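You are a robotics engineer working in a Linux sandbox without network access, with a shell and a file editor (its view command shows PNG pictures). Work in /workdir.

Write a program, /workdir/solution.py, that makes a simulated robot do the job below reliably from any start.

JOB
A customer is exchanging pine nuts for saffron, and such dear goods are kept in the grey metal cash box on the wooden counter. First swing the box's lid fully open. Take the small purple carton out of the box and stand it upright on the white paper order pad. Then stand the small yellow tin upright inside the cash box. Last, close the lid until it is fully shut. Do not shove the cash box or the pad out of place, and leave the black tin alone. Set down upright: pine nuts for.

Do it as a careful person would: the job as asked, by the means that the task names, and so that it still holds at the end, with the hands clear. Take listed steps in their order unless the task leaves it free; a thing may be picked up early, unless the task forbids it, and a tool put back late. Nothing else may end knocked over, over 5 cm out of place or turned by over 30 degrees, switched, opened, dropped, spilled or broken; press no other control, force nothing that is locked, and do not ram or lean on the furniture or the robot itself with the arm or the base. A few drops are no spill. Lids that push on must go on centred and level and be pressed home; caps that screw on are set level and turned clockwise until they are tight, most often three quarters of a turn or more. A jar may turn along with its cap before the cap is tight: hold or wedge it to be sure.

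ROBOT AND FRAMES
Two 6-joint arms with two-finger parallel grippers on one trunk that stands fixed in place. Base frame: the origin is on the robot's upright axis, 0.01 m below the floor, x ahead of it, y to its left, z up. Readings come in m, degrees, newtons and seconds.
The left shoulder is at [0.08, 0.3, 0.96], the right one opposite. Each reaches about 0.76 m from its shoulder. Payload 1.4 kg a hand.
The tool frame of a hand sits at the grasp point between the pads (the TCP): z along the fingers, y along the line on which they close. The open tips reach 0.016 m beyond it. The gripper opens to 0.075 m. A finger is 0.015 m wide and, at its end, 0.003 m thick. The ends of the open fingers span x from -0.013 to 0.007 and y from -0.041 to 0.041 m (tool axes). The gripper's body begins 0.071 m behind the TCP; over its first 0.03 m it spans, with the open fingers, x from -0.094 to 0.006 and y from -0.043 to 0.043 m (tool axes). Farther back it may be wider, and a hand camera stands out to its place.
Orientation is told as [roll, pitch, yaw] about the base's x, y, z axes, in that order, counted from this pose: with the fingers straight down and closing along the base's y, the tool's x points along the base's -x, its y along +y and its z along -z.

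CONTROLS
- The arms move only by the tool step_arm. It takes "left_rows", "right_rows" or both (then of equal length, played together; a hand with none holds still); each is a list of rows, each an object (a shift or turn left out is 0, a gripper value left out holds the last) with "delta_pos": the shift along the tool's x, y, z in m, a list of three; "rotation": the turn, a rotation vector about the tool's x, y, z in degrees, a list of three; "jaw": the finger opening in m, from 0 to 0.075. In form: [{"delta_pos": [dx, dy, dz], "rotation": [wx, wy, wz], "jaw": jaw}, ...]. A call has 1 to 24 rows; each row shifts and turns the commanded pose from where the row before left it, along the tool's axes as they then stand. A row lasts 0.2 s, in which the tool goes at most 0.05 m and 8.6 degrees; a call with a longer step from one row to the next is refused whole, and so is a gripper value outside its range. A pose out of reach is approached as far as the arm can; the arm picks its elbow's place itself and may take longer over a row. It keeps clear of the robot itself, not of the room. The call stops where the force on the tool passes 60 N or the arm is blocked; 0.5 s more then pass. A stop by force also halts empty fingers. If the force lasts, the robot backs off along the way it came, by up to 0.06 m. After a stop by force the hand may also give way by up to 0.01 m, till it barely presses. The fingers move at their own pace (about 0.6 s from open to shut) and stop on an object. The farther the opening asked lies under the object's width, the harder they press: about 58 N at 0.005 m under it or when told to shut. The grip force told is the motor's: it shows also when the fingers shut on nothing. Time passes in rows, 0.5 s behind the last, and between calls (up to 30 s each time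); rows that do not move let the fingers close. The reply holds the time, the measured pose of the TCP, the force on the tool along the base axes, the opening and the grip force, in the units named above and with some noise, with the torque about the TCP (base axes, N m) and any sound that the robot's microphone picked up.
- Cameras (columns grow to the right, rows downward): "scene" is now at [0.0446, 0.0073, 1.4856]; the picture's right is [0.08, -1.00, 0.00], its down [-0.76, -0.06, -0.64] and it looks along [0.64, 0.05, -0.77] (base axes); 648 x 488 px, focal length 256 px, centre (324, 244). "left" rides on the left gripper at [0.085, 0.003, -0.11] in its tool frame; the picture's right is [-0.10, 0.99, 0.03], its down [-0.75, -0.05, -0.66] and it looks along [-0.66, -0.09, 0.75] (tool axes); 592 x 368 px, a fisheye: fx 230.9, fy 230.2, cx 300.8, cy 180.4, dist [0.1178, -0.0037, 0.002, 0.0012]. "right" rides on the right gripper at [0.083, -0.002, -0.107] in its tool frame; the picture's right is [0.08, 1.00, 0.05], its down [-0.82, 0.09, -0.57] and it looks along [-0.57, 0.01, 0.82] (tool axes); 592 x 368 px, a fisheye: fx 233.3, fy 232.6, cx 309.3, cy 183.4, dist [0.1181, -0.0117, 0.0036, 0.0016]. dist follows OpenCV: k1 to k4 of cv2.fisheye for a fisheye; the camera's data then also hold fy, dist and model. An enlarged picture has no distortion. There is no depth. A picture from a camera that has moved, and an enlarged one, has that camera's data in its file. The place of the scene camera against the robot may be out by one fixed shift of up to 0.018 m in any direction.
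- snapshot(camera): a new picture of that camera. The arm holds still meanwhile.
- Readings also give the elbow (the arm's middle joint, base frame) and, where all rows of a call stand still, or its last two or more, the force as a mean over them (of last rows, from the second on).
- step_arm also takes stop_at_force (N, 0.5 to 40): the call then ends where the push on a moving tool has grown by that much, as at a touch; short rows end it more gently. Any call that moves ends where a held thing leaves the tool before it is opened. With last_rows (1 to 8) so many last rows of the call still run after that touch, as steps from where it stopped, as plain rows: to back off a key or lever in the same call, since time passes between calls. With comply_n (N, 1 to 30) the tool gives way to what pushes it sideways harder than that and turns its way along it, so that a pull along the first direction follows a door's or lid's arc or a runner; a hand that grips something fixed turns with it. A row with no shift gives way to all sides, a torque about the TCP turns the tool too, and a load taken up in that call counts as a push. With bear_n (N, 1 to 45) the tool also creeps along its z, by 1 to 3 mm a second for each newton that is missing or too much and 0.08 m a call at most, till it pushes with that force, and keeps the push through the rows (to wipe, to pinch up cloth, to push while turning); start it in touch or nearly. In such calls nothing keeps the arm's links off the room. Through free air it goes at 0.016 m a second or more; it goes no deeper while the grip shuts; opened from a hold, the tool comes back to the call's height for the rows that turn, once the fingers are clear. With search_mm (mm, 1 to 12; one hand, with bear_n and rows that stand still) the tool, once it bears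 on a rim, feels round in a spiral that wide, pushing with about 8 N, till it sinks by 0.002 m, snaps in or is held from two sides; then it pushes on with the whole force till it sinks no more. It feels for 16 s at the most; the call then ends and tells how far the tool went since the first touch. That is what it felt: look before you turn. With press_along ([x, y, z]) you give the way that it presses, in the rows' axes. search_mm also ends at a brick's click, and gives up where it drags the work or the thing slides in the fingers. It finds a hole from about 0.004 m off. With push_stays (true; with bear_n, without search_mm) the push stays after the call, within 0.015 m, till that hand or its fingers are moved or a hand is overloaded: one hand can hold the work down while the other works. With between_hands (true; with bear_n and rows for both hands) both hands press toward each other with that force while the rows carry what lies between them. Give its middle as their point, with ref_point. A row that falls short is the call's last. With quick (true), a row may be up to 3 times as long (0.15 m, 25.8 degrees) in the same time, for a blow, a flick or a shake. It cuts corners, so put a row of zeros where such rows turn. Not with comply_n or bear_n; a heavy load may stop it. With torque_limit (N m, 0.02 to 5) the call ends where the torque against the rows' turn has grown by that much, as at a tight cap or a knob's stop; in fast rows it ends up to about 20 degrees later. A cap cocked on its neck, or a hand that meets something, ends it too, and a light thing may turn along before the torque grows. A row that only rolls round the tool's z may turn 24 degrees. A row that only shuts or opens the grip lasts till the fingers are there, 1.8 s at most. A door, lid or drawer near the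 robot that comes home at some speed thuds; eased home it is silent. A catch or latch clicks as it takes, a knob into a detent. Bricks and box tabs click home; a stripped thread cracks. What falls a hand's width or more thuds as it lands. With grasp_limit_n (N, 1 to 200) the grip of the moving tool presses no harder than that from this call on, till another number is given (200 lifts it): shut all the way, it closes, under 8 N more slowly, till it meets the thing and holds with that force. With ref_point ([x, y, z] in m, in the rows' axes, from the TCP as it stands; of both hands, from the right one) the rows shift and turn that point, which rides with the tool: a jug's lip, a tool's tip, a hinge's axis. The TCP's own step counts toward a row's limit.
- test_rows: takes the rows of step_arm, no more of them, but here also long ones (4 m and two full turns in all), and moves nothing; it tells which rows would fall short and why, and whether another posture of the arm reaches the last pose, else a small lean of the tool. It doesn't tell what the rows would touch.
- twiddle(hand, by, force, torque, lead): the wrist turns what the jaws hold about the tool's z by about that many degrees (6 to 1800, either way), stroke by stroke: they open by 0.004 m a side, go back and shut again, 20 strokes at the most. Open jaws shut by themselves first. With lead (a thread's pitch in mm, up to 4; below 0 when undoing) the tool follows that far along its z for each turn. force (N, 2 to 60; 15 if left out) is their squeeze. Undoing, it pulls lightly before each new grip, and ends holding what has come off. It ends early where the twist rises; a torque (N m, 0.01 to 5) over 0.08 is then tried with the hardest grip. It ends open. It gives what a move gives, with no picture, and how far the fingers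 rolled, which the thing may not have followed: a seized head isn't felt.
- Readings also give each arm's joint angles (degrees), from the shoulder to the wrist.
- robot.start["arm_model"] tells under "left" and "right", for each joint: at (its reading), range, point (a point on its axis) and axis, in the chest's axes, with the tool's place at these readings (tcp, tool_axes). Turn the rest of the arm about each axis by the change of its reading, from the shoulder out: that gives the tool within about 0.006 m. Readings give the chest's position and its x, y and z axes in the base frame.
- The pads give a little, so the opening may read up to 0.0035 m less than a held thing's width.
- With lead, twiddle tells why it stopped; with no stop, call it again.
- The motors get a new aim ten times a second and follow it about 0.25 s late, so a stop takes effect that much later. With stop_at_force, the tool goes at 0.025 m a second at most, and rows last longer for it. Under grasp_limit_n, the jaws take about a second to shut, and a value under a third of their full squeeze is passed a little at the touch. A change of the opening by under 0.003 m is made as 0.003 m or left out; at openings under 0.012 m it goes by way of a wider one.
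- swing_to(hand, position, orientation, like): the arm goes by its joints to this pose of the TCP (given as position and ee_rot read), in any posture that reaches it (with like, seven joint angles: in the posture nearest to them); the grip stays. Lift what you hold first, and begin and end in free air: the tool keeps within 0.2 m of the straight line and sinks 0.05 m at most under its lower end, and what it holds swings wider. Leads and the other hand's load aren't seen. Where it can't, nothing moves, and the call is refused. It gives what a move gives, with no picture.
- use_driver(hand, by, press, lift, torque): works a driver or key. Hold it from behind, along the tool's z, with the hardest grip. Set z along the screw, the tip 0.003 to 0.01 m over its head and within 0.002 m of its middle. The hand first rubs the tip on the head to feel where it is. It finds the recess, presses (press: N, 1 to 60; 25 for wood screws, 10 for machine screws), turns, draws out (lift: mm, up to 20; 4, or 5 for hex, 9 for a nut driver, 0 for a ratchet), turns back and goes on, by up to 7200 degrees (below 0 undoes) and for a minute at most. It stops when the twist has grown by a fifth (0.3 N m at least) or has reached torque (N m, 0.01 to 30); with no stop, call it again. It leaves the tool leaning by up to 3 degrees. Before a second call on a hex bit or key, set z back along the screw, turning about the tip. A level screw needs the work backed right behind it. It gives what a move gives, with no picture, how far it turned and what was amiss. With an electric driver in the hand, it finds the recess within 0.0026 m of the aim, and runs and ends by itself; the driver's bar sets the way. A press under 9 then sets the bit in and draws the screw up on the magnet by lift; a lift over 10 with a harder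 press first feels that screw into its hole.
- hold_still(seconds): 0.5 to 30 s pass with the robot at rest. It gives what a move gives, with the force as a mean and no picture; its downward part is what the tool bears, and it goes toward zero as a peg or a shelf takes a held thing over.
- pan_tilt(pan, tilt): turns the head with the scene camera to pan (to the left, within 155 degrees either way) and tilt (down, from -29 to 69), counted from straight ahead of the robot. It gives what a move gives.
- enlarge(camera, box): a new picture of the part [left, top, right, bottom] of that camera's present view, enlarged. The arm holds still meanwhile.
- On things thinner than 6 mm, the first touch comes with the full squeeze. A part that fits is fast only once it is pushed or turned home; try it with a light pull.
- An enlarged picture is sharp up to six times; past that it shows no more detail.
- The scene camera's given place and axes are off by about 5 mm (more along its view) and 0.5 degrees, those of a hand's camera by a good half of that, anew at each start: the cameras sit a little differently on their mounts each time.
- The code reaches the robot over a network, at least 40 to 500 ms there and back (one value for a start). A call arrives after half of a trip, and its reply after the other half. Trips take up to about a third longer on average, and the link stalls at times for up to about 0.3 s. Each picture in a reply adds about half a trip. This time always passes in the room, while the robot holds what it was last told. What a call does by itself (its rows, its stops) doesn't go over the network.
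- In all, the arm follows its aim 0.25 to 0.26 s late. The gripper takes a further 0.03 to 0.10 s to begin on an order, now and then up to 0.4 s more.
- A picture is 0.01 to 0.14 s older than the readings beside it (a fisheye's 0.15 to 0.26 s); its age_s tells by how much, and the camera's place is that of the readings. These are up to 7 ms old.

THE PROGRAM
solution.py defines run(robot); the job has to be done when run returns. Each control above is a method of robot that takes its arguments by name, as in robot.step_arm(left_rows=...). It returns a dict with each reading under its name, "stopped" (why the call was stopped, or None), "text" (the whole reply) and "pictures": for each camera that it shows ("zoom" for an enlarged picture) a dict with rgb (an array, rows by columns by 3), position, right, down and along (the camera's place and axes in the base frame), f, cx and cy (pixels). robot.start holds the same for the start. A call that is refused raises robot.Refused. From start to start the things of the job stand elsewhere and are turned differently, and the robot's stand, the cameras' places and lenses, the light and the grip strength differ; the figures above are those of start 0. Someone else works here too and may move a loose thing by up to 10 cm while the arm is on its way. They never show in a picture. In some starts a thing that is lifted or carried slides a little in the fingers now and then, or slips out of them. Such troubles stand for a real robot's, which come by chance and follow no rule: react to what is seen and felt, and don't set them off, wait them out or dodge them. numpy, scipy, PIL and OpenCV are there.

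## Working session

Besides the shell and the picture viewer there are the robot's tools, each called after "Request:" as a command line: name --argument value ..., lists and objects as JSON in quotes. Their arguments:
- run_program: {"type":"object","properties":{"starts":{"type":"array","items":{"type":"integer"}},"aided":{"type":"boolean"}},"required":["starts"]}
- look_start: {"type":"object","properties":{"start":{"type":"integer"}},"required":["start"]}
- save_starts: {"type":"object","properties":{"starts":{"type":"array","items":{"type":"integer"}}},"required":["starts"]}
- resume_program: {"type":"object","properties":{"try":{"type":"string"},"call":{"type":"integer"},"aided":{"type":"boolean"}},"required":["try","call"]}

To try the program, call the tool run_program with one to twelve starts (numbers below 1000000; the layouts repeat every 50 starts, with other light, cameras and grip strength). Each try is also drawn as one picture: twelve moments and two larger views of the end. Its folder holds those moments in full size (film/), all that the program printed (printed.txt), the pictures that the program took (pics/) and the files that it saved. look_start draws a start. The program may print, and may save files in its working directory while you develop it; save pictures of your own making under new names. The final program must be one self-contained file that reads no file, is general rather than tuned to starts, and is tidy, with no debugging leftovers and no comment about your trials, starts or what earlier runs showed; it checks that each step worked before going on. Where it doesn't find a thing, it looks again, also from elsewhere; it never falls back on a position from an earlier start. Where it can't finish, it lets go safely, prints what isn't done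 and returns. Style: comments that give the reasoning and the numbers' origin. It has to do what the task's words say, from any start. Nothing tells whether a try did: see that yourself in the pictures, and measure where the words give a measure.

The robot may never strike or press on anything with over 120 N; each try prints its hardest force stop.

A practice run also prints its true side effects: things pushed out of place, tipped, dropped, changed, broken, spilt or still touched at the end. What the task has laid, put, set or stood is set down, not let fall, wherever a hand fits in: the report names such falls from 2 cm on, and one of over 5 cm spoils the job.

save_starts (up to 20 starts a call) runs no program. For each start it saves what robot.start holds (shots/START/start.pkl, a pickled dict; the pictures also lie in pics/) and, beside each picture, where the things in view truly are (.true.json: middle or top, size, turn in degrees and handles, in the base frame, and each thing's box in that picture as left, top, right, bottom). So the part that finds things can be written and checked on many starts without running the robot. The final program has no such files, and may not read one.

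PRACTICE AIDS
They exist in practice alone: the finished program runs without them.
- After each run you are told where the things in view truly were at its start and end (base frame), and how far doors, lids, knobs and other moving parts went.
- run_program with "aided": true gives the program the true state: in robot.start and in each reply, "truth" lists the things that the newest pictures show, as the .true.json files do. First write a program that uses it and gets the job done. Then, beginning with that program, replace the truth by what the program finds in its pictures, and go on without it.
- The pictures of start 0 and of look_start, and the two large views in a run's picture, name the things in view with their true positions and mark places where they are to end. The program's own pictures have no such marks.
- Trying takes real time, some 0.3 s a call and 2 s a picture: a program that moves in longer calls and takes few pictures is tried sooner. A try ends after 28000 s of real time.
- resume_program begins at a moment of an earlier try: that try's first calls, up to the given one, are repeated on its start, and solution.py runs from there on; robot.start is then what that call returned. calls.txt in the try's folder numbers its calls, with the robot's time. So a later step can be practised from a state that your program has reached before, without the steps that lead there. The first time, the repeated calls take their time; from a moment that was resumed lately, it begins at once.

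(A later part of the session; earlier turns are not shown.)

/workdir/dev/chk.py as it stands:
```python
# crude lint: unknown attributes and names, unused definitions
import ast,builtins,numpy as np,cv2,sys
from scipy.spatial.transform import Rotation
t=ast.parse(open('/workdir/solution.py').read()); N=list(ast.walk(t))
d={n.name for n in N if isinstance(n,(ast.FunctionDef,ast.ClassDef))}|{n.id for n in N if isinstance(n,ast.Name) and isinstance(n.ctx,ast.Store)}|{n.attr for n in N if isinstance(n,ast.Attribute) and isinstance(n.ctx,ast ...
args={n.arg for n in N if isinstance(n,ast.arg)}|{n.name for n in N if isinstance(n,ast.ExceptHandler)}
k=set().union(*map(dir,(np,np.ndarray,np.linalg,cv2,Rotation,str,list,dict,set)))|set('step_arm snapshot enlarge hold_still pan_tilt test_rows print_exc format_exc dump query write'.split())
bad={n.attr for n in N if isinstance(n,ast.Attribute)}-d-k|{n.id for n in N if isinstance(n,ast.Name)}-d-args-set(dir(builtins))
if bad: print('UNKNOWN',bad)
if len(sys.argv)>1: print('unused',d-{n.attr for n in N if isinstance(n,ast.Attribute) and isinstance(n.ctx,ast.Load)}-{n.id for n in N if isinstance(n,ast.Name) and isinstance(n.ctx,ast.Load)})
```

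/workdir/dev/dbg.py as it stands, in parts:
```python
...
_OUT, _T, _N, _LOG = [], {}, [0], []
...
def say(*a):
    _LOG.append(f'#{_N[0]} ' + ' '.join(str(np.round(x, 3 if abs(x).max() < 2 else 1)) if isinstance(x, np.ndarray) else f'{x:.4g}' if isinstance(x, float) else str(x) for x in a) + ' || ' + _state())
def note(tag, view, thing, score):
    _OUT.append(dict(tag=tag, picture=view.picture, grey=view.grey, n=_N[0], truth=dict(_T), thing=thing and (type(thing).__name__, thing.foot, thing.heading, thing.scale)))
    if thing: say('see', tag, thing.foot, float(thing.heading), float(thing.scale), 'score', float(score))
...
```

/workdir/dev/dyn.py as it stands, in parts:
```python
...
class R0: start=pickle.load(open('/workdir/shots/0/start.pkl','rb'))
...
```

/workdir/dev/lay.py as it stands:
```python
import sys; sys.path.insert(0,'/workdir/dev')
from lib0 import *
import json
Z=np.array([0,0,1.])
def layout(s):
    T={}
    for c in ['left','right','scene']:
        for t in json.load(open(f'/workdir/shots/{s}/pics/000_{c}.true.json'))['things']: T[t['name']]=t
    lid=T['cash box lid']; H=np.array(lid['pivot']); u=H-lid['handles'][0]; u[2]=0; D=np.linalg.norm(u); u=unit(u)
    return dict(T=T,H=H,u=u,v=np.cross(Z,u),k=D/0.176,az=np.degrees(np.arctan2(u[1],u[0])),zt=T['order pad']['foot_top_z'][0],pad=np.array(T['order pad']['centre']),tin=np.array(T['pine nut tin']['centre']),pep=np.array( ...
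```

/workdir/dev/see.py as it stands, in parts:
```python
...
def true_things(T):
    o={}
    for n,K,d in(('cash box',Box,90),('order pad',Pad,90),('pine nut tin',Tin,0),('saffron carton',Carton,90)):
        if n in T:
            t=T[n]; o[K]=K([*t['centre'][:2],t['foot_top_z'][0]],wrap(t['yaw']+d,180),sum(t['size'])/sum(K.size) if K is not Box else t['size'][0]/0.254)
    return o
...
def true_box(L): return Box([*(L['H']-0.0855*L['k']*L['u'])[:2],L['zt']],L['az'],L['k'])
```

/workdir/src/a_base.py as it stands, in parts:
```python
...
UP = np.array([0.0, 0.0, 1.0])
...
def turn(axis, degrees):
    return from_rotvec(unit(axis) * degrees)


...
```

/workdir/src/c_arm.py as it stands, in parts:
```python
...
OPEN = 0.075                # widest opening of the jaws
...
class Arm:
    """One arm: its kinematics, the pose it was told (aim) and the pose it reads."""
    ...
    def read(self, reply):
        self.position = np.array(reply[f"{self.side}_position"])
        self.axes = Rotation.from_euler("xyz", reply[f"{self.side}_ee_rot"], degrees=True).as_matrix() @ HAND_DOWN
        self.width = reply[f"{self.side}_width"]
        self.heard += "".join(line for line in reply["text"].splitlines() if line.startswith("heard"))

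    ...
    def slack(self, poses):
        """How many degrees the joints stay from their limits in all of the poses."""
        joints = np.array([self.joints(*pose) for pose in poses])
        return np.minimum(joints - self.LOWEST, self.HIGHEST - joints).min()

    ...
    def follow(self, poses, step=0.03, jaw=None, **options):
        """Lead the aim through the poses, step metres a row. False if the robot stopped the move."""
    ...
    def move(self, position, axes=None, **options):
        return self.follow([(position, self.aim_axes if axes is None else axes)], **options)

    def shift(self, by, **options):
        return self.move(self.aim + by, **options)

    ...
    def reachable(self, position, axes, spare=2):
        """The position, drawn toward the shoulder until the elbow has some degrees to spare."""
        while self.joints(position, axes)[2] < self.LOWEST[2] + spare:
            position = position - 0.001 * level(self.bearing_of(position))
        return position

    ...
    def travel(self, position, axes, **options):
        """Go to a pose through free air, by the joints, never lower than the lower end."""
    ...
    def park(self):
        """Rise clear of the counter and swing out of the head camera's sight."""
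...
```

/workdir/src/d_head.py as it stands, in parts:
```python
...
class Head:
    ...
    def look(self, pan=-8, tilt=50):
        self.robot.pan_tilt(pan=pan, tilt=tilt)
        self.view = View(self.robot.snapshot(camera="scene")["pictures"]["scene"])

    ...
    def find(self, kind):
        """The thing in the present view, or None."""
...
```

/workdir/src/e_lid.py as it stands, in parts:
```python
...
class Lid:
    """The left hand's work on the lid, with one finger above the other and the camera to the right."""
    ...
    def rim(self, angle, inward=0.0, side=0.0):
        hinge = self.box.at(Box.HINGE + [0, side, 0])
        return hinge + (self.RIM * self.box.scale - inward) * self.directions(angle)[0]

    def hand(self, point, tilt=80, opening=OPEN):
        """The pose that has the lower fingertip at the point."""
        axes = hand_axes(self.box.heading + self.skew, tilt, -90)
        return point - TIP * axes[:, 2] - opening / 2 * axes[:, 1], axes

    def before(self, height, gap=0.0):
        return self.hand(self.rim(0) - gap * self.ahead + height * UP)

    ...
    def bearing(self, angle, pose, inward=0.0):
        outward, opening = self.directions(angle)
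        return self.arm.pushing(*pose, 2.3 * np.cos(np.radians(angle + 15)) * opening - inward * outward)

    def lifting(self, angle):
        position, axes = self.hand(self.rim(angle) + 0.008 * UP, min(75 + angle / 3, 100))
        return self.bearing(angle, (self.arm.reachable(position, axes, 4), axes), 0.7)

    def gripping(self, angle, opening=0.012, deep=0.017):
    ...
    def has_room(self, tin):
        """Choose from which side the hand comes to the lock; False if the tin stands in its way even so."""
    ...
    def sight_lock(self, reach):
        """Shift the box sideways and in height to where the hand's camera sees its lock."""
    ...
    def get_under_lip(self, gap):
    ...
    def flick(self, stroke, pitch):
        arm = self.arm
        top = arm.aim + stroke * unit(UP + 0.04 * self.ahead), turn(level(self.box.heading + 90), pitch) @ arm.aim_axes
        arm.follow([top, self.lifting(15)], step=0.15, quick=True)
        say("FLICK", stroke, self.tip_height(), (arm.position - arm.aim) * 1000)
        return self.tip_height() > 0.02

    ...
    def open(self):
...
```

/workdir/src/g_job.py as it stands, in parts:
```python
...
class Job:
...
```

```bash
cd /workdir && cat src/f_carry.py src/g_job.py; cat dev/dbg.py dev/build.sh dev/l.sh
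```

```text
# ---------------------------------------------------------------- carrying things

BITE = 0.022                # the TCP goes this far below a thing's top: above its middle, so that it hangs plumb
LIFT = 0.085                # carried things clear the tins and the box's wall (0.06) though the arm sags


TILTS = (10, 18, 25, 32, 39, 45, 50, 55)     # beyond 55 degrees the hand's camera would touch the counter

# A stance is the TCP's x, y and z with the hand's heading and tilt.
Grip = namedtuple("Grip", "cost arm stance width opening")


def pose_of(stance):
    return stance[:3], hand_axes(*stance[3:])


def shifted(stance, by):
    return stance + [*by, 0, 0]


def grip_stance(thing, heading, tilt):
    """The fingers reach 4 mm past the thing's axis, so that a short aim still grips it."""
    return np.array([*(thing.foot + (thing.height - BITE) * UP + 0.004 * level(heading)), heading, tilt])


def within_reach(arm, stance):
    return np.array([*arm.reachable(*pose_of(stance)), *stance[3:]])


class Room:
    """What stands on the counter, as a cloud of points, and how a hand can get in between."""

    def __init__(self, view, box, solids, harmless):
        """solids and harmless are lists of the points of known things."""
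        heights = COUNTER + np.arange(0, 0.25, 0.03)
        nearest = min(points[:, 0].min() for points in solids + harmless)
        bare = cv2.blur(view.wood * ramp(view.light, -1.1, -0.7), (5, 5))
        # Unknown things stand where neither wood nor a known thing shows. They are as high
        # as a tin at least, and may reach up for as long as no wood shows behind them.
        points = grid(np.arange(nearest - 0.05, 0.85, 0.012), np.arange(-0.55, box.foot[1], 0.012), heights)
        filled = view.sample(bare, points) < 0.45
        for known in solids + harmless:
            screen = Screen(view.eye, known.mean(0))
            filled[filled] = beyond_outline(screen.hull(known), screen.flat(points[filled])) > 0.008
        columns = np.logical_and.accumulate(filled.reshape(-1, len(heights)), axis=1)
        columns[:, :3] = columns[:, :1]
        self.points = np.vstack([points[columns.ravel()], *solids])
        disc = np.array([radius * level(angle) for radius in (0.015, 0.035, 0.055) for angle in range(0, 360, 20)])
        spots = grid(np.arange(nearest - 0.06, 0.62, 0.04), np.arange(-0.3, box.foot[1], 0.04), [COUNTER])
        self.free_spots = spots[(view.sample(bare, spots[:, None] + disc) > 0.5).all(1)]

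    def strain(self, arm, stance, opening):
        """The cost of going down to a stance: joints near their limits, things near the hand, awkward angles."""
        bearing, own = arm.bearing_of(stance[:3]), shifted(stance, arm.offset)
        slack = arm.slack([pose_of(shifted(own, 0.025 * UP))])
        if slack < 2:
            return np.inf
        high = within_reach(arm, shifted(own, LIFT * UP))
        slack = min(slack, arm.slack([pose_of(own), pose_of(high)]))
        if slack < 2:
            return np.inf
        spare = arm.slack([pose_of(shifted(own, 0.025 * UP + 0.02 * level(bearing)))])
        near = self.points[np.linalg.norm(self.points - stance[:3], axis=1) < 0.3] + arm.offset
        gap = min(hand_gap(near, *pose_of(each), opening) for each in (own, high))
        return (8 * ramp(slack, 8, 0) + 12 * ramp(spare, 5, -20) + 10 * ramp(gap, 0.025, 0)
                + 3000 * max(0.004 - gap, 0) + 0.2 * abs(stance[4] - 25) + 0.04 * abs(stance[3] - bearing))

    def grips(self, arms, things):
        """For each arm, tilt and gripped width: the cheapest grip on any of the things, the first being preferred."""
        best = {}
        for arm, thing, tilt in product(arms, things, TILTS):
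            bearing = arm.bearing_of(thing.foot)
            for heading, width in thing.holds():
                stance = grip_stance(thing, bearing + wrap(heading - bearing), tilt)
                # Wide jaws forgive more error of aim, narrow ones fit in beside a wall.
                for opening in {min(width + play, OPEN) for play in (0.012, 0.026)}:
                    cost = (self.strain(arm, stance, opening) + 400 * (width + 0.026 - opening)
                            + 100 * np.linalg.norm(thing.foot - things[0].foot))
                    if cost < (best[arm, tilt, width].cost if (arm, tilt, width) in best else np.inf):
                        best[arm, tilt, width] = Grip(cost, arm, stance, width, opening)
        return best

    def plan(self, arms, thing, goals, stops):
        """The grips with which to take the thing and to set it down.

        It goes to one of the goals, or else to a stop from which the other
        hand, or the same in a better posture, can take it on. The hand's tilt
        has to stay the same on the way, as the thing is to stay upright.
        """
        def standing(spots):
            return self.grips(arms, [type(thing)(spot, heading, thing.scale)
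                                     for spot in spots for heading in thing.headings])

        def trip(starts, ends):
            return min(((starts[key].cost + ends[key].cost, starts[key], ends[key]) for key in starts if key in ends),
                       key=lambda option: option[0], default=(np.inf, None, None))

        here, there = self.grips(arms, [thing]), standing(goals)
        best = trip(here, there)
        self.info = f"direct {best[0]:.0f}"
        for stop in stops if best[0] > 40 else ():
            between = standing([stop])
            first = trip(here, between)
            cost = first[0] + trip(between, there)[0] + 10
            if cost < best[0]:
                best = cost, *first[1:]
                self.second = trip(between, there)
        return best

    def go(self, arm, end, **options):
        """Move through the air to a stance, drawing the hand in on the way as far as keeps it clear."""
        heading, fingers = heading_of(np.cross(arm.aim_axes[:, 1], UP)), arm.aim_axes[:, 2]
        start = np.array([*arm.aim, heading, heading_of((-fingers[2], fingers @ level(heading)))])

        def path(pulls):
            corners = [start, *(shifted(stance, -pull * level(arm.bearing_of(stance[:3])))
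                                for stance, pull in zip((start, end), pulls)), end]
            return [within_reach(arm, stance) for first, second in zip(corners, corners[1:])
                    for stance in np.linspace(first, second, 1 + int(np.ceil(
                        max(abs(second - first) / [0.02, 0.02, 0.02, 7, 7]))))[1:]]

        def risk(stances):
            poses = [pose_of(stance) for stance in stances]
            gaps = np.array([hand_gap(self.points + arm.offset, *pose, OPEN) for pose in poses])
            return (np.maximum(1 - gaps / 0.04, 0) ** 2).sum() + 0.01 * len(poses) + max(-arm.slack(poses), 0) * 100

        stances = min(map(path, product((0, 0.05, 0.1, 0.16), repeat=2)), key=risk)
        say("go", len(stances), risk(stances))
        return arm.follow([pose_of(stance) for stance in stances], **options)


class Errand:
    """Takes one thing with one hand and stands it elsewhere."""

    def __init__(self, room, thing, take, put):
        self.room, self.thing, self.take, self.put, self.arm = room, thing, take, put, take.arm

    def do(self):
        arm = self.arm
        if self.pick_up():
            self.set_down()
        self.room.go(arm, arm.home, jaw=OPEN)

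    def sight(self, expected, reach):
        """Where the hand's camera sees the thing, or None."""
        view = self.arm.look()
        image = expected.colour(view)
        score, seen = expected.best_shift(view, image, np.array([level(self.take.stance[3] + 90), UP]), reach)
        seen, share = seen.fitted(view, image, (0.02, 0.02, 0.02, 2, 0.01))
        note("hand", view, seen, share)
        say("sight", (seen.foot - expected.foot) * 1000, seen.heading - expected.heading, score, share)
        return type(seen)(seen.foot, expected.heading, expected.scale) if score > 0.2 and share > 0.15 else None

    def over(self, thing, height):
        return shifted(grip_stance(thing, *self.take.stance[3:]), height * UP)

    def rise(self, stance):
        """Go straight up from where the hand is, as far as the reach lets it."""
        arm = self.arm
        low = np.array([*arm.aim[:2], arm.position[2], *stance[3:]])
        return arm.follow([pose_of(within_reach(arm, shifted(low, height * UP)))
                           for height in np.linspace(0.01, LIFT + 0.01, 6)], step=0.01)

    def pick_up(self):
        """False if it has to be planned anew."""
        arm, take = self.arm, self.take
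        seen = self.thing.moved(arm.offset)
        self.room.go(arm, self.over(seen, LIFT), jaw=take.opening)
        seen = self.sight(seen, 0.045)
        if seen is None:
            return False
        # A large difference from the head's view means that the thing has been moved, unless it repeats.
        offset = seen.foot - self.thing.foot
        surprise = min(np.linalg.norm((offset - known)[:2]) for known in (arm.offset, arm.doubted_offset))
        arm.doubted_offset = offset
        say("offset", offset * 1000)
        if surprise > 0.028:
            return False
        arm.offset = offset
        if arm.slack([pose_of(shifted(grip.stance, offset + 0.02 * UP)) for grip in (take, self.put)]) < 0:
            return False
        across = level(take.stance[3] + 90)
        # The jaws open only some mm wider than the carton is long; if a tip lands on it, try to either side.
        for aside in (0, 0.003, -0.003, 0.006, -0.006):
            arm.move(*pose_of(within_reach(arm, self.over(seen, 0.052))), step=0.01)
            seen = self.sight(seen, 0.02)
            if seen is None:
                return False
            target = self.over(seen, 0)[:3] + aside * across
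            arm.settle(target, 0.001, across[None])
            if arm.lower(target, steer=0.6):
                break
        else:
            self.rise(take.stance)
            return False
        arm.offset = seen.foot - self.thing.foot
        say("down", (arm.position - target) * 1000)
        note("down", arm.look(), seen, 0)
        arm.set_jaws(0, grasp_limit_n=seen.squeeze)
        say("gripped", arm.width, take.width)
        if abs(arm.width - take.width) > 0.009:
            arm.set_jaws(take.opening)
            self.rise(take.stance)
            return False
        return self.rise(take.stance) and self.holding()

    def holding(self):
        say("holding", self.arm.width)
        return self.arm.width > self.take.width - 0.012

    def set_down(self):
        arm = self.arm
        stance = shifted(self.put.stance, arm.offset)
        self.room.go(arm, shifted(stance, (LIFT + 0.01) * UP))
        if not self.holding():
            return
        arm.follow([pose_of(within_reach(arm, shifted(stance, height * UP))) for height in (0.07, 0.05)], step=0.01)
        if arm.lower(stance[:3] + 0.015 * UP, steer=0.6):
            arm.lower(stance[:3] - 0.03 * UP)
        say("standing", (arm.position - stance[:3]) * 1000)
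        arm.shift(0.005 * UP)
        arm.set_jaws(self.put.opening)
        say("released")
        self.rise(stance)
        say("risen")


# ---------------------------------------------------------------- the job

class Job:
    def __init__(self, robot):
        self.head, self.left, self.right = Head(robot), Arm(robot, "left"), Arm(robot, "right")
        self.arms = self.left, self.right
        self.lid = self.pad = None
        self.lid_is_up = False

    def find(self, kind):
        """Look for a thing with the head, then with the head turned, then with each hand."""
        for direction in ((), (12, 56), (-28, 44)):
            self.head.look(*direction)
            if thing := self.head.find(kind):
                return thing
        for arm in self.arms:
            arm.travel(arm.base + [0.3, -0.05 * arm.outward, 0.2], hand_axes(-35 * arm.outward, 35))
            thing = search(arm.look(), kind)
            arm.park()
            if thing:
                return thing
        raise Failure(f"the {kind.name} is nowhere to be seen")

    def bring(self, kind, goals, arrived):
        """Carry a thing, in several legs if need be, until the head camera sees that it has arrived."""
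        box = self.lid.seen
        for _ in range(10):
            thing = self.find(kind)
            if arrived(thing):
                return
            other = self.head.find(Tin if kind is Carton else Carton)
            solids = [box.opened() if self.lid_is_up else box.points(), *([other.points()] if other else [])]
            room = Room(self.head.view, box, solids, [self.pad.points(), thing.points()])
            stops = [*room.free_spots, *(box.at(grid((-0.01, -0.03), (-0.04, -0.065), [0.004])) if kind is Carton else [])]
            cost, take, put = room.plan(self.arms, thing, goals(room, thing), stops)
            say("plan", room.info, cost, take and (take.arm.side, float(take.width)), take and take.stance * [100, 100, 100, 1, 1], put and put.stance * [100, 100, 100, 1, 1])
            if cost > 150:
                raise Failure(f"no hand can bring the {kind.name} to its place")
            Errand(room, thing, take, put).do()
        raise Failure(f"the {kind.name} does not get to its place")

    def open_lid(self):
        self.right.park()
        self.left.park()
        self.pad = self.find(Pad)
        lid = self.lid = Lid(self.left, self.head, self.find(Box))

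        def aside(room, tin):
            spots = [spot for spot in room.free_spots if (spot - lid.seen.foot) @ level(lid.seen.heading - 90) > 0.14]
            return sorted(spots, key=lambda spot: np.linalg.norm(spot - tin.foot))[:5]

        self.bring(Tin, aside, lid.has_room)
        lid.open()
        self.lid_is_up = True

    def take_carton_out(self):
        pad = self.pad
        nearer = -level(self.right.bearing_of(pad.foot))
        self.bring(Carton, lambda *_: [pad.foot + pad.height * UP + by * nearer for by in (0, 0.012, 0.024)],
                   lambda carton: pad.covers(carton.foot, 0.015))

    def put_tin_in(self):
        box = self.lid.seen
        self.bring(Tin, lambda *_: box.at(grid((-0.005, -0.025), (0, -0.03, -0.06), [0.004])),
                   lambda tin: box.covers(tin.foot, 0.015))

    def close_lid(self):
        self.lid.close()


def run(robot):
    job = Job(robot)
    steps = [("open the lid", job.open_lid), ("stand the carton on the pad", job.take_carton_out),
             ("stand the tin in the box", job.put_tin_in), ("shut the lid", job.close_lid)]
    for number, (_, step) in enumerate(steps):
        step()




import pickle as _pk, traceback as _tb
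np.set_printoptions(precision=3, suppress=True, linewidth=200)
_OUT, _T, _N, _LOG = [], {}, [0], []
def _state():
    l, b = _T.get('cash box lid'), _T.get('cash box')
    if not l or not b: return ''
    _T.setdefault('_b0', b); d = (np.array(b['centre']) - _T['_b0']['centre']) * 1000
    s = f"lid {l['now']} box {d[0]:.0f},{d[1]:.0f} y{b['yaw'] - _T['_b0']['yaw']:.0f} t{b['tilt']}"
    for n in ('saffron carton', 'pine nut tin'):
        if n in _T:
            t = _T[n]; k = (t['centre'], t['tilt'], t['yaw'])
            if _T.get('_' + n) != k: s += f" {n.split()[-1]} {t['centre']} t{t['tilt']} y{t['yaw']:.0f}"
            _T['_' + n] = k
    return s
def say(*a):
    _LOG.append(f'#{_N[0]} ' + ' '.join(str(np.round(x, 3 if abs(x).max() < 2 else 1)) if isinstance(x, np.ndarray) else f'{x:.4g}' if isinstance(x, float) else str(x) for x in a) + ' || ' + _state())
def note(tag, view, thing, score):
    _OUT.append(dict(tag=tag, picture=view.picture, grey=view.grey, n=_N[0], truth=dict(_T), thing=thing and (type(thing).__name__, thing.foot, thing.heading, thing.scale)))
    if thing: say('see', tag, thing.foot, float(thing.heading), float(thing.scale), 'score', float(score))
class _Wrap:
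    def __init__(s, robot): s.robot, s.start, s.Refused = robot, robot.start, robot.Refused; s.take(robot.start)
    def take(s, r): _T.update({t['name']: t for t in r.get('truth', []) if 'centre' in t})
    def __getattr__(s, name):
        def f(**kw):
            r = getattr(s.robot, name)(**kw); _N[0] += 1; s.take(r)
            h = [l for l in r['text'].splitlines() if l.startswith('heard')]
            if r.get('stopped') or h: say('!!', r.get('stopped'), h)
            return r
        return f
_run = run
def run(robot):
    try: _run(_Wrap(robot))
    except Exception as e: print(repr(e)); _LOG.append(_tb.format_exc())
    finally:
        say('end'); _pk.dump(_OUT, open('out.pkl', 'wb')); open('log.txt', 'w').write('\n'.join(_LOG) + '\n')
cd /workdir; cat src/[a-z]_*.py $1 dev/dbg.py > solution.py; python dev/chk.py
# logs of a run, without the lines that match a pattern
cd /workdir; for r in runs/$1*; do echo "== $r"; grep -v '^ ' $r/log.txt | grep -v "${2:-see }" | sed 's/lid 105.0 box/B/; s/  */ /g; s/\[ /[/g; s/ \]/]/g' | cut -c1-${3:-190}; done
```

```bash
cd /workdir && sh dev/build.sh; ls runs | tail -30; cat dev/x_flick.py; cat dev/w.py; cat shots/0/pics/000_scene.true.json | head -c 3500
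```

```text
025_start3
025_start5
025_start7
025_start8
026_start2
026_start5
027_start2
027_start5
028_start2
028_start4
029_start2
029_start4
030_start1
030_start2
031_start19
031_start26
031_start29
031_start33
031_start4
031_start6
032_start0
032_start13
032_start3
032_start30
032_start37
032_start45
032_start49
032_start5
032_start7
032_start8
VAR=[(.13,0,.04,0),(.10,0,.04,0),(.08,0,.04,0),(.10,8,.04,0),(.10,0,.08,.005),(.13,0,.08,.005),(.08,15,.04,.004),(.12,15,.04,0),(.13,8,.04,.004),(.10,15,.04,.004),(.06,10,.04,.003)]
def run(robot):
    job=Job(robot); job.right.park(); job.left.park(); arm=job.left
    lid=Lid(arm,job.head,job.find(Box)); lid.has_room(job.head.find(Tin))
    arm.travel(*lid.before(0.07, 0.05), jaw=OPEN); arm.move(*lid.before(-0.005, 0.05)); lid.sight_lock(0.05)
    lid.touch_wall(-0.022,0.04); lead=(arm.aim - arm.position) @ lid.ahead
    arm.move(*lid.before(-0.034, 0.025), step=0.01); lid.sight_lock(0.024)
    H=lambda:np.array(_T['cash box lid']['pivot'])
    h0,b0=H(),lid.box; res=[]
    for stroke,pitch,lean,fwd in VAR:
        h=H(); lid.box=b0.moved(h-h0); start=lid.before(-0.035)[0]
        arm.move(*lid.before(-0.034, 0.025), step=0.01)
        arm.move(start - 0.015 * lid.ahead, step=0.01); arm.settle(start, 0.003, UP[None]); arm.shift((0.014 + lead) * lid.ahead, step=0.005)
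        top = arm.aim + stroke * unit(UP + lean * lid.ahead), turn(level(lid.box.heading + 90), pitch) @ arm.aim_axes
        p,a=lid.lifting(15); arm.heard=''
        arm.follow([top,(p+fwd*lid.ahead,a)], step=0.15, quick=True)
        ang=_T['cash box lid']['now']; c='c' if 'click' in arm.heard else ''; th=lid.tip_height()
        if ang>3:
            arm.follow([lid.lifting(x) for x in (22,26,30,35)],step=0.01)
            if _T['cash box lid']['now']<20: c+='L'
        res.append(f"{ang:.0f}{c}{'' if ang>3 else '^' if th>0.02 else '_'}/{(H()-h)@lid.ahead*1000:.0f}")
        if ang>3: arm.follow([lid.lifting(x) for x in (30,20,10,5,2)],step=0.01)
        elif th<0.02: arm.move(*lid.before(-0.02), step=0.01)
        arm.shift(-0.03*lid.ahead,step=0.01)
    print('RES',' '.join(f'{r:8}' for r in res))
from see import *
import see
o=pickle.load(open(f'runs/{sys.argv[1]}/out.pkl','rb')); cols=int(sys.argv[2]); I=[int(a) for a in sys.argv[3:]] or range(len(o)); ims=[]
for i in I:
    e=o[i]; v=View(e['picture']); t=e['thing'] and getattr(see,e['thing'][0])(*e['thing'][1:])
    im=draw(v,[t]); ims.append(im[::-1,::-1].copy() if v.eye[2]<1.4 else im)
w=min(592,1700//cols); mont(ims,'pics/m.png',cols,(w,int(w*0.68)),[f"{i} {o[i]['tag']}" for i in I])
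{"time_s": 0.0, "things": [{"name": "cash box lid", "centre": [0.509, 0.063, 0.988], "handles": [[0.423, 0.075, 0.971]], "moves": "turns", "axis": [0.15, 0.99, 0.0], "pivot": [0.597, 0.05, 0.965], "now": -0.0, "shut_open": [0.0, 105.0], "box": [264, 203, 367, 267]}, {"name": "saffron carton", "centre": [0.491, 0.065, 0.944], "size": [0.066, 0.035, 0.06], "yaw": 82.0, "tilt": 0, "foot_top_z": [0.914, 0.974]}, {"name": "order pad", "centre": [0.626, -0.152, 0.914], "size": [0.127, 0.09, 0.008], "yaw": 174.0, "tilt": 0, "foot_top_z": [0.91, 0.918], "box": [374, 206, 405, 240]}, {"name": "pine nut tin", "centre": [0.506, -0.137, 0.939], "size": [0.045, 0.045, 0.058], "yaw": -167.0, "tilt": 0, "foot_top_z": [0.91, 0.968], "box": [379, 233, 400, 259]}, {"name": "pepper tin", "centre": [0.435, -0.318, 0.939], "size": [0.045, 0.045, 0.058], "yaw": 79.0, "tilt": 0, "foot_top_z": [0.91, 0.968], "box": [449, 258, 473, 278]}, {"name": "cash box", "centre": [0.511, 0.063, 0.937], "size": [0.254, 0.171, 0.054], "yaw": -98.0, "tilt": 0, "foot_top_z": [0.91, 0.964], "box": [265, 250, 360, 276]}, {"name": "cash register void key", "centre": [0.656, -0.343, 1.078], "handles": [[0.656, -0.343, 1.082]], "moves": "slides", "axis": [0.0, 0.0, -1.0], "now": -0.0, "shut_open": [0.0, 0.004], "box": [463, 171, 480, 180]}, {"name": "cash register drawer release key", "centre": [0.662, -0.395, 1.078], "handles": [[0.662, -0.395, 1.082]], "moves": "slides", "axis": [0.0, 0.0, -1.0], "now": -0.0, "shut_open": [0.0, 0.004], "box": [481, 171, 499, 179]}, {"name": "cash register drawer", "centre": [0.683, -0.491, 0.944], "handles": [[0.562, -0.506, 0.998]], "moves": "slides", "axis": [-0.99, -0.12, 0.0], "now": 0.0, "shut_open": [0.0, 0.24], "box": [446, 218, 606, 248]}, {"name": "cash register bag key",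 "centre": [0.706, -0.337, 1.078], "handles": [[0.706, -0.337, 1.082]], "moves": "slides", "axis": [0.0, 0.0, -1.0], "now": -0.0, "shut_open": [0.0, 0.004], "box": [456, 161, 472, 169]}]}
```

View /workdir/start0/pics/000_scene.png

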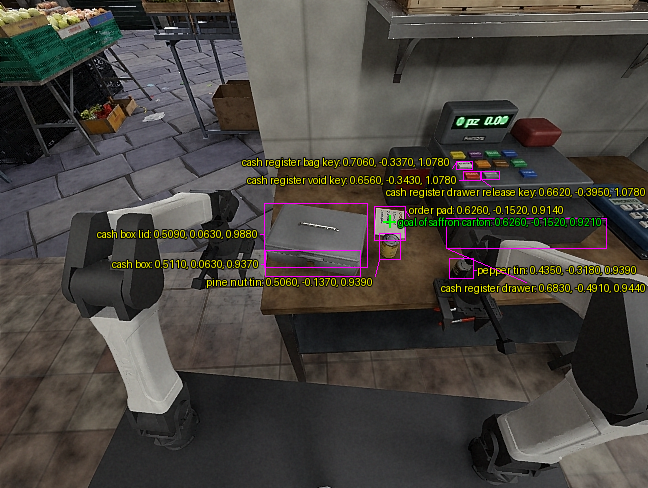

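```bash
cd /workdir && sh dev/l.sh 031_start6 'see \|lock' | head -40; sh dev/l.sh 031_start26 'see \|lock' | head -30; sh dev/l.sh 031_start33 'see \|lock' | grep 'arc\|FLICK'; sh dev/l.sh 031_start4 'see \|lock' | grep 'arc\|FLICK'; python dev/lay.py | head -52
```

```text
== runs/031_start6
#13 lid plan -25 0.1285 || lid -0.0 box 0,0 y0 t0
#47 touched 1.6 [1.3 -1.1 -3.] || lid -0.0 box 2,0 y0 t0 carton [0.491, 0.04, 0.942] t0 y111
#50 touch height -0.02669 || lid -0.0 box 2,0 y0 t0
#53 FLICK 0.13 0.06591 [-5.2 -1. -3.8] || lid 22.3 box 2,0 y0 t0
#54 arc 30 [-6.1 -5. -13.4] || lid 30.9 box 4,-1 y1 t0 carton [0.493, 0.039, 0.942] t0 y112
#55 arc 45 [-5.5 -3.9 -5.8] || lid 45.4 box 4,-1 y1 t0
#56 arc 60 [-4.6 -1.6 1.2] || lid 60.4 box 4,-1 y1 t0
#57 arc 70 [-3.6 -0.6 1.5] || lid 70.1 box 4,-1 y1 t0
#58 arc 76 [-3.2 -0.7 -0.4] || lid 75.6 box 4,-1 y1 t0
#59 arc 100 [-3.6 -0.5 2.2] || B 4,-1 y1 t0
#61 !! None ['heard: thud, thud, thud, thud'] || lid 0.0 box 4,-1 y1 t0 carton [0.65, 0.327, 0.026] t90 y-146
#62 pushed [-41.7 -38.3 0.] || lid 0.0 box 4,-1 y1 t0
#64 wood behind 0.9997 || lid -0.0 box 4,-1 y1 t0
#76 touched 0.8 [-32.3 -12.4 2.3] || lid -0.0 box 4,-1 y1 t0
#79 touch height -0.01969 || lid -0.0 box 4,-1 y1 t0
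#83 FLICK 0.13 0.07171 [-1.7 -1.9 5.4] || lid -0.0 box 4,-1 y1 t0
#84 arc 30 [-0.2 0.3 -6.9] || lid -0.0 box 4,-1 y1 t0
#85 arc 45 [-1. -0.8 -6.6] || lid -0.0 box 4,-1 y1 t0
#86 arc 60 [-2.1 0.7 -1.9] || lid -0.0 box 4,-1 y1 t0
#87 arc 70 [-2.1 1. -3.5] || lid -0.0 box 4,-1 y1 t0
#88 arc 76 [-2. 1.6 -2.7] || lid -0.0 box 4,-1 y1 t0
#89 arc 100 [-3.2 1.5 -0.1] || lid -0.0 box 4,-1 y1 t0
#92 pushed [0. 0. 0.] || lid -0.0 box 4,-1 y1 t0
#94 wood behind 0.9996 || lid -0.0 box 4,-1 y1 t0
#112 touched 0.6 [-19.7 -7.4 2.6] || lid -0.0 box 4,-1 y1 t0
#115 touch height -0.01939 || lid -0.0 box 4,-1 y1 t0
#119 FLICK 0.149 0.06861 [-4.1 -0.1 3.1] || lid -0.0 box 4,-1 y1 t0
#120 arc 30 [-1. 0.8 -4.9] || lid -0.0 box 4,-1 y1 t0
#121 arc 45 [-1.5 -0.9 -10.1] || lid -0.0 box 4,-1 y1 t0
#122 arc 60 [-2.2 2. -1.5] || lid -0.0 box 4,-1 y1 t0
#123 arc 70 [-2. 2.3 -3.9] || lid -0.0 box 4,-1 y1 t0
#124 arc 76 [-2.3 0.5 -4.3] || lid -0.0 box 4,-1 y1 t0
#125 arc 100 [-2.2 1.4 0.6] || lid -0.0 box 4,-1 y1 t0
#128 pushed [0. 0. 0.] || lid -0.0 box 4,-1 y1 t0
#130 wood behind 0.999 || lid -0.0 box 4,-1 y1 t0
#131 range [[25.5 -12.8 87. 74.6 3.1 -5.2]
Traceback (most recent call last):
<run_path>.Failure: the left arm cannot reach that far

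== runs/031_start26
#13 lid plan -5 0.1581 || lid -0.0 box 0,0 y0 t0
#54 touched 1.8 [21.5 -2.1 3.7] || lid -0.0 box 2,0 y0 t0 carton [0.551, 0.093, 0.924] t0 y87
#57 touch height -0.008331 || lid -0.0 box 2,0 y0 t0
#60 FLICK 0.13 0.07147 [-3.5 -1.1 2.6] || lid 24.4 box -1,0 y0 t0 carton [0.548, 0.094, 0.924] t0 y87
#61 arc 30 [-5.1 -1.7 -7.] || lid 31.7 box -1,0 y0 t0 carton [0.549, 0.093, 0.924] t0 y87
#62 arc 45 [-3.9 -1.5 1.7] || lid 45.6 box -1,0 y0 t0
#63 arc 60 [-4.2 -1.1 9.7] || lid 59.4 box -1,0 y0 t0
#64 arc 70 [-5. -1.9 8.9] || lid 68.0 box -1,0 y0 t0
#65 arc 76 [-5.7 -1.3 10.3] || lid 73.5 box -1,0 y0 t0
#66 arc 100 [-3.9 -0.3 9.8] || B 73,-13 y4 t69 carton [0.828, 0.098, 0.924] t96 y95
#69 pushed [-41.7 -36.7 0.] || B 72,-13 y4 t69 carton [0.82, 0.1, 0.922] t96 y96
#71 wood behind 0.08473 || B 72,-13 y4 t69
#86 plan direct inf inf None None None || B 72,-13 y4 t69
Traceback (most recent call last):
<run_path>.Failure: no hand can bring the purple carton to its place

#86 end || B 72,-13 y4 t69
#103 FLICK 0.13 0.06051 [-1.5 -2. -7.5] || lid 22.3 box 4,0 y1 t0
#104 arc 30 [-4.4 -5.9 -21.5] || lid 29.2 box 4,0 y1 t0
#105 arc 45 [-2.6 -2.7 -9.2] || lid 45.6 box 4,0 y1 t0
#106 arc 60 [-3.2 -0.8 -3.3] || lid 59.8 box 4,0 y1 t0
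#107 arc 70 [-1.998 -0.108 -0.526] || lid 69.6 box 4,0 y1 t0
#108 arc 76 [-1.91 0.1 0.66] || lid 75.3 box 4,0 y1 t0
#109 arc 100 [-2.6 1.1 4.6] || B 4,0 y1 t0
#48 FLICK 0.13 0.05808 [-5.4 -2.1 -18.5] || lid 18.3 box 1,0 y0 t0 carton [0.628, 0.112, 0.944] t0 y90
#49 arc 30 [-5.4 -2.7 -23.9] || lid 28.4 box 1,0 y0 t0
#50 arc 45 [-3.3 -3. -8.1] || lid 45.2 box 1,0 y0 t0
#51 arc 60 [-4.4 -2.5 0.4] || lid 60.2 box 1,0 y0 t0
#52 arc 70 [-4.2 -2.7 3.5] || lid 70.5 box 1,0 y0 t0
#53 arc 76 [-4. -2.3 3.1] || lid 76.7 box 1,0 y0 t0
#54 arc 100 [-3.9 -1.3 6.8] || B 1,0 y0 t0 carton [0.629, 0.112, 0.944] t0 y90
```

```bash
cd /workdir && cat dev/lay.py dev/see.py dev/t17.py dev/t19.py
```

```text
import sys; sys.path.insert(0,'/workdir/dev')
from lib0 import *
import json
Z=np.array([0,0,1.])
def layout(s):
    T={}
    for c in ['left','right','scene']:
        for t in json.load(open(f'/workdir/shots/{s}/pics/000_{c}.true.json'))['things']: T[t['name']]=t
    lid=T['cash box lid']; H=np.array(lid['pivot']); u=H-lid['handles'][0]; u[2]=0; D=np.linalg.norm(u); u=unit(u)
    return dict(T=T,H=H,u=u,v=np.cross(Z,u),k=D/0.176,az=np.degrees(np.arctan2(u[1],u[0])),zt=T['order pad']['foot_top_z'][0],pad=np.array(T['order pad']['centre']),tin=np.array(T['pine nut tin']['centre']),pep=np.array(T['pepper tin']['centre']))
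import sys,pickle,json; sys.path.insert(0,'/workdir/dev')
from lay import layout
from mont import mont
exec(open('/workdir/src/a_base.py').read()+open('/workdir/src/b_see.py').read())
np.set_printoptions(precision=2,suppress=True,linewidth=220)
def true_things(T):
    o={}
    for n,K,d in(('cash box',Box,90),('order pad',Pad,90),('pine nut tin',Tin,0),('saffron carton',Carton,90)):
        if n in T:
            t=T[n]; o[K]=K([*t['centre'][:2],t['foot_top_z'][0]],wrap(t['yaw']+d,180),sum(t['size'])/sum(K.size) if K is not Box else t['size'][0]/0.254)
    return o
def draw(view,things,im=None,col=(0,255,0),k=1,pts=None):
    if im is None: im=cv2.resize((255*(view.picture['rgb'][:,:,::-1]/255.)**0.75).astype(np.uint8),None,fx=k,fy=k,interpolation=cv2.INTER_CUBIC)
    for t in things:
        if t is None: continue
        s=Screen(view.eye,t.middle); P=s.solid(along_outline(t.outline(s),200)[0]); uv=(np.array(view.pixels(P)).T+0.5)*k-0.5
        cv2.polylines(im,[np.int32(np.clip(uv,-9999,9999)*16)],True,col,1,cv2.LINE_AA,4)
    if pts is not None:
        for p in (np.array(view.pixels(pts)).T+0.5)*k-0.5: cv2.circle(im,tuple(np.int32(p*16)),16,(0,0,255),-1,cv2.LINE_AA,4)
    return im
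def true_box(L): return Box([*(L['H']-0.0855*L['k']*L['u'])[:2],L['zt']],L['az'],L['k'])
from dyn import *
import time
from multiprocessing import Pool
exec(open('/workdir/src/d_head.py').read()+open('/workdir/src/f_carry.py').read())
A=[Arm(R0,'left'),Arm(R0,'right')]
def d(t,box):
    c,a,b=t
    if a is None: return 'NONE'
    l=(b.stance[:3]-box.foot)@turn(UP,box.heading)*100
    return f"{a.arm.side[0]} w{a.width*1000:.0f} t{a.stance[4]:.0f} h{a.stance[3]:.0f}>{b.stance[3]:.0f} @{l[0]:.0f},{l[1]:.0f} c{a.cost:.0f}+{b.cost:.0f}"
def one(s):
    L=layout(s); T=true_things(L['T']); box=true_box(L); dz=(COUNTER-L['zt'])*UP
    box=box.moved(dz); pad,tin=T[Pad].moved(dz),T[Tin].moved(dz); car=T[Carton].moved(dz) if Carton in T else Carton(box.at((-0.02,0,0.004)),box.heading,1)
    pep=Tin([*L['pep'][:2],COUNTER]); t0=time.time()
    def room(*o):
        r=Room.__new__(Room); r.points=np.vstack([box.opened(),*[t.points() for t in o]]); r.second=None; return r
    sp=grid(np.arange(min(tin.foot[0]-.02,box.points()[:,0].min()),0.62,0.04),np.arange(-0.3,box.foot[1],0.04),[COUNTER])
    sp=[p for p in sp if not any(t.covers(p,-0.055) for t in (box,pad,tin,pep,tin.moved([.04,0,0]),pep.moved([.04,-.02,0])))]
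    stops=sp+[box.at((-0.02,-0.055,0.004))]
    r=room(tin,pep); a=r.plan(A,car,[pad.foot+0.008*UP],stops); out=f"{s} n{len(sp)} {r.info}: {d(a,box)}"+(' ; '+d(r.second,box) if r.second else '')
    r=room(Carton(pad.foot+0.008*UP,100),pep); a=r.plan(A,tin,box.at(grid((-0.005,-0.025),(0,-0.03,-0.06),[0.004])),stops)
    return out+f" | {d(a,box)}"+(' ; '+d(r.second,box) if r.second else '')+f" {time.time()-t0:.0f}s"
if __name__=='__main__':
    for o in Pool(4).imap(one,range(50)): print(o)
from dyn import *
import dyn
dyn.say=lambda *a:None
arm=Arm(R0,'left'); o=[]
for s in range(50):
    L=layout(s); T=true_things(L['T']); box=true_box(L); lid=Lid(arm,None,box); plan=(lid.skew,lid.side,lid.last_tilt); g=[]
    for lid.skew in (5,-5,-15,-25):
        g.append((round(1000*min(hand_gap(T[Tin].points(),*lid.before(-0.035,gap),OPEN) for gap in (0,0.025,0.05))),round(arm.slack([lid.before(h,0.065) for h in (-0.04,0.1)]))))
    if g[0][0]<40: print(s,plan,g)
    else: o.append(f"{s}:{plan}".replace(' ',''))
print(*o)
```

```bash
cd /workdir/dev && head -12 dyn.py && cat > t21.py <<'E'
from dyn import *
import dyn
dyn.say=lambda *a:None
arm=Arm(R0,'left'); o=[]
for s in range(50):
    L=layout(s); T=true_things(L['T']); box=true_box(L); lid=Lid(arm,None,box); lid.has_room(T[Tin])
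    r=[]
    for ang in (60,80,95,105):
        ok=[t for t in range(50,111,5) if arm.slack([lid.hand(lid.rim(ang),t)])>2]
        r.append(f"{ok[0]}" if ok else f"-{1000*np.linalg.norm(arm.reachable(*lid.hand(lid.rim(ang),100),0)-lid.hand(lid.rim(ang),100)[0]):.0f}mm")
    c=((T[Carton].foot-box.foot)@turn(UP,box.heading)*100)[:2].round() if Carton in T else ''
    o.append(f"{s}: x{box.foot[0]:.2f} y{box.foot[1]:.2f} h{box.heading:.0f} sk{lid.skew} {'/'.join(r)} {c}")
for i in range(0,50,2): print(f"{o[i]:65}{o[i+1]}")
E
python t21.py
```

```text
# rough model of the arm's own lag (PD joints, point masses), to see how the fingertip strays in a quick move
from see import *
exec(open('/workdir/src/c_arm.py').read()+open('/workdir/src/e_lid.py').read())
class R0: start=pickle.load(open('/workdir/shots/0/start.pkl','rb'))
def chain(arm,q):
    out, across = level(q[0]), level(q[0] + 90)
    upper, fore, link = (turn(across, a) @ UP for a in np.cumsum(q[1:4]) - [0, arm.KINK, 0])
    sq=np.cross(across,link); p,ax=arm.pose(q)
    s=arm.base+arm.SHOULDER*out; e=s+arm.UPPER*upper; w=e+arm.FORE*fore; w2=w+arm.WRIST*link
    O=[arm.base,s,e,w,w2,w2]; A=[UP,across,across,across,-sq,ax[:,2]]
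    M=[((s+e)/2,1.47,2),((e+w)/2,0.98,3),(w+0.06*link,0.47,4),(w2+0.04*ax[:,2],0.4,5),(w2+0.09*ax[:,2]+0.02*ax[:,0],0.7,6)]
    def J(P,n=6): return np.array([np.cross(A[i],P-O[i])*(i<n) for i in range(6)]).T
0: x0.51 y0.06 h-8 sk5 50/55/60/65 [-2. -0.]                     1: x0.53 y0.05 h6 sk-5 50/55/65/65 [-2.  0.]
2: x0.61 y0.17 h-13 sk-5 55/65/75/80 [-2. -0.]                   3: x0.51 y0.12 h1 sk5 50/50/50/55 [-2. -0.]
4: x0.66 y0.17 h0 sk-5 60/75/85/90 [-2.  0.]                     5: x0.46 y0.09 h14 sk-15 50/50/50/50 [-2.  0.]
6: x0.51 y0.05 h21 sk-25 50/50/55/55 [-2. -0.]                   7: x0.59 y0.03 h5 sk-5 50/60/70/75 [-2. -0.]
8: x0.54 y0.05 h9 sk-5 50/60/65/70 [-2.  0.]                     9: x0.57 y-0.01 h-12 sk-5 55/70/80/85 [-2.  0.]
10: x0.56 y0.04 h-10 sk-5 50/60/70/75 [-2. -0.]                  11: x0.63 y0.18 h-6 sk-5 55/65/75/80 [-2. -0.]
12: x0.57 y-0.02 h-9 sk-5 55/65/70/75 [-2. -0.]                  13: x0.55 y0.10 h17 sk-15 50/55/60/60 [-2.  0.]
14: x0.56 y-0.04 h5 sk-5 60/70/75/80 [-2. -0.]                   15: x0.49 y0.12 h-1 sk5 50/50/50/55 [-2. -0.]
16: x0.55 y-0.02 h-7 sk-5 50/65/70/75 [-2.  0.]                  17: x0.60 y0.07 h0 sk-5 50/65/75/80 [-2.  0.]
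18: x0.59 y0.09 h0 sk-5 50/60/65/70 [-2.  0.]                    19: x0.57 y0.12 h14 sk-5 50/55/60/65 [-2.  0.]
20: x0.58 y0.02 h2 sk-5 55/70/75/80 [-2.  0.]                    21: x0.60 y0.10 h1 sk-15 50/60/70/75 [-2.  0.]
22: x0.57 y0.09 h11 sk-5 50/55/60/65 [-2.  0.]                   23: x0.56 y-0.03 h-4 sk-5 55/65/75/80 [-2.  0.]
24: x0.54 y0.07 h-1 sk-5 50/50/55/60 [-2. -0.]                   25: x0.57 y0.03 h6 sk-5 50/60/65/70 [-2.  0.]
26: x0.58 y0.15 h-2 sk-5 50/55/60/65 [-2. -0.]                   27: x0.51 y-0.08 h4 sk-25 50/60/65/70 
28: x0.56 y0.04 h6 sk-5 50/60/65/70 [-2. -0.]                    29: x0.67 y0.10 h8 sk-25 65/75/90/100 [-2. -0.]
30: x0.55 y0.13 h-21 sk-5 50/50/60/65 [-2. -0.]                  31: x0.58 y0.08 h-13 sk-5 50/60/70/75 [-2. -0.]
32: x0.58 y0.01 h-18 sk-5 55/65/75/85 [-2.  0.]                  33: x0.56 y0.04 h21 sk-25 50/55/60/65 [-2. -0.]
34: x0.54 y-0.00 h8 sk-5 55/60/70/75 [-2.  0.]                   35: x0.52 y0.05 h-2 sk-5 50/50/55/60 [-2. -0.]
36: x0.57 y0.11 h-2 sk-5 50/55/60/65 [-2. -0.]                   37: x0.50 y0.06 h9 sk-15 50/50/50/55 [-2.  0.]
38: x0.53 y0.00 h15 sk-25 50/55/65/65 [-2.  0.]                  39: x0.54 y0.01 h7 sk-5 50/55/65/65 
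40: x0.54 y0.06 h-13 sk-5 50/55/65/70 [-2.  0.]                  41: x0.50 y-0.00 h-14 sk-5 50/55/60/65 [-2. -0.]
42: x0.56 y0.13 h3 sk-5 50/50/60/60 [-2. -0.]                    43: x0.62 y-0.04 h6 sk-5 65/75/85/90 [-2.  0.]
44: x0.65 y0.17 h-6 sk-5 55/70/80/85 [-2.  0.]                   45: x0.55 y0.01 h-20 sk-5 50/65/75/80 
46: x0.60 y0.07 h-3 sk-5 50/65/70/75 [-2. -0.]                   47: x0.59 y0.12 h-23 sk-15 50/65/70/75 
48: x0.53 y0.03 h-1 sk-5 50/50/60/65                             49: x0.55 y0.02 h12 sk-15 50/60/65/70 [-2.  0.]
```

```bash
cd /workdir && python - <<'E'
import re
s=open('src/e_lid.py').read()
s=s.replace('''        position, axes = self.hand(self.rim(angle) + 0.008 * UP, min(75 + angle / 3, 100))
        return self.bearing(angle, (self.arm.reachable(position, axes, 4), axes), 0.7)
''','''        point, tilt = self.rim(angle) + 0.008 * UP, np.interp(angle, (15, 40, 70), (80, 80, 65))
        while tilt < 100 and self.arm.slack([self.hand(point, tilt)]) < 6:
            tilt += 1
        position, axes = self.hand(point, tilt)
        return self.bearing(angle, (self.arm.reachable(position, axes, 4), axes), np.interp(angle, (35, 70), (0.7, 4)))
''')
open('src/e_lid.py','w').write(s)
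E
cat > dev/x_arc.py <<'E'
def run(robot):
    job=Job(robot); job.right.park(); job.left.park(); arm=job.left
    lid=Lid(arm,job.head,job.find(Box)); lid.has_room(job.head.find(Tin))
    arm.travel(*lid.before(0.07, 0.05), jaw=OPEN); arm.move(*lid.before(-0.005, 0.05)); lid.sight_lock(0.05); gap=0.04
    for f in ((0.10,8),(0.13,0),(0.10,15),(0.08,15)):
        lid.get_under_lip(gap); lid.flick(*f); gap=0.02
        if _T['cash box lid']['now']>10: break
        arm.shift(-0.03*lid.ahead,step=0.01)
    res=[]
    for angles in ((22, 26, 30), (35, 40, 45), (50, 55, 60), (65, 70), (75,),(80,),(85,),(90,),(95,),(100,),(105,),(108,)):
        arm.follow([lid.lifting(a) for a in angles], step=0.008)
        say("arc", angles[-1], (arm.position - arm.aim) * 1000); res.append(f"{_T['cash box lid']['now']:.0f}")
        if angles[-1] in (70,90): note('arc',arm.look(),None,0)
    print('RES',*res)
    arm.shift(0.06*UP-0.02*lid.ahead,step=0.01); say('off'); arm.park(); job.head.look(); say('parked')
E
sh dev/build.sh dev/x_arc.py
```

```text
(no output)
```

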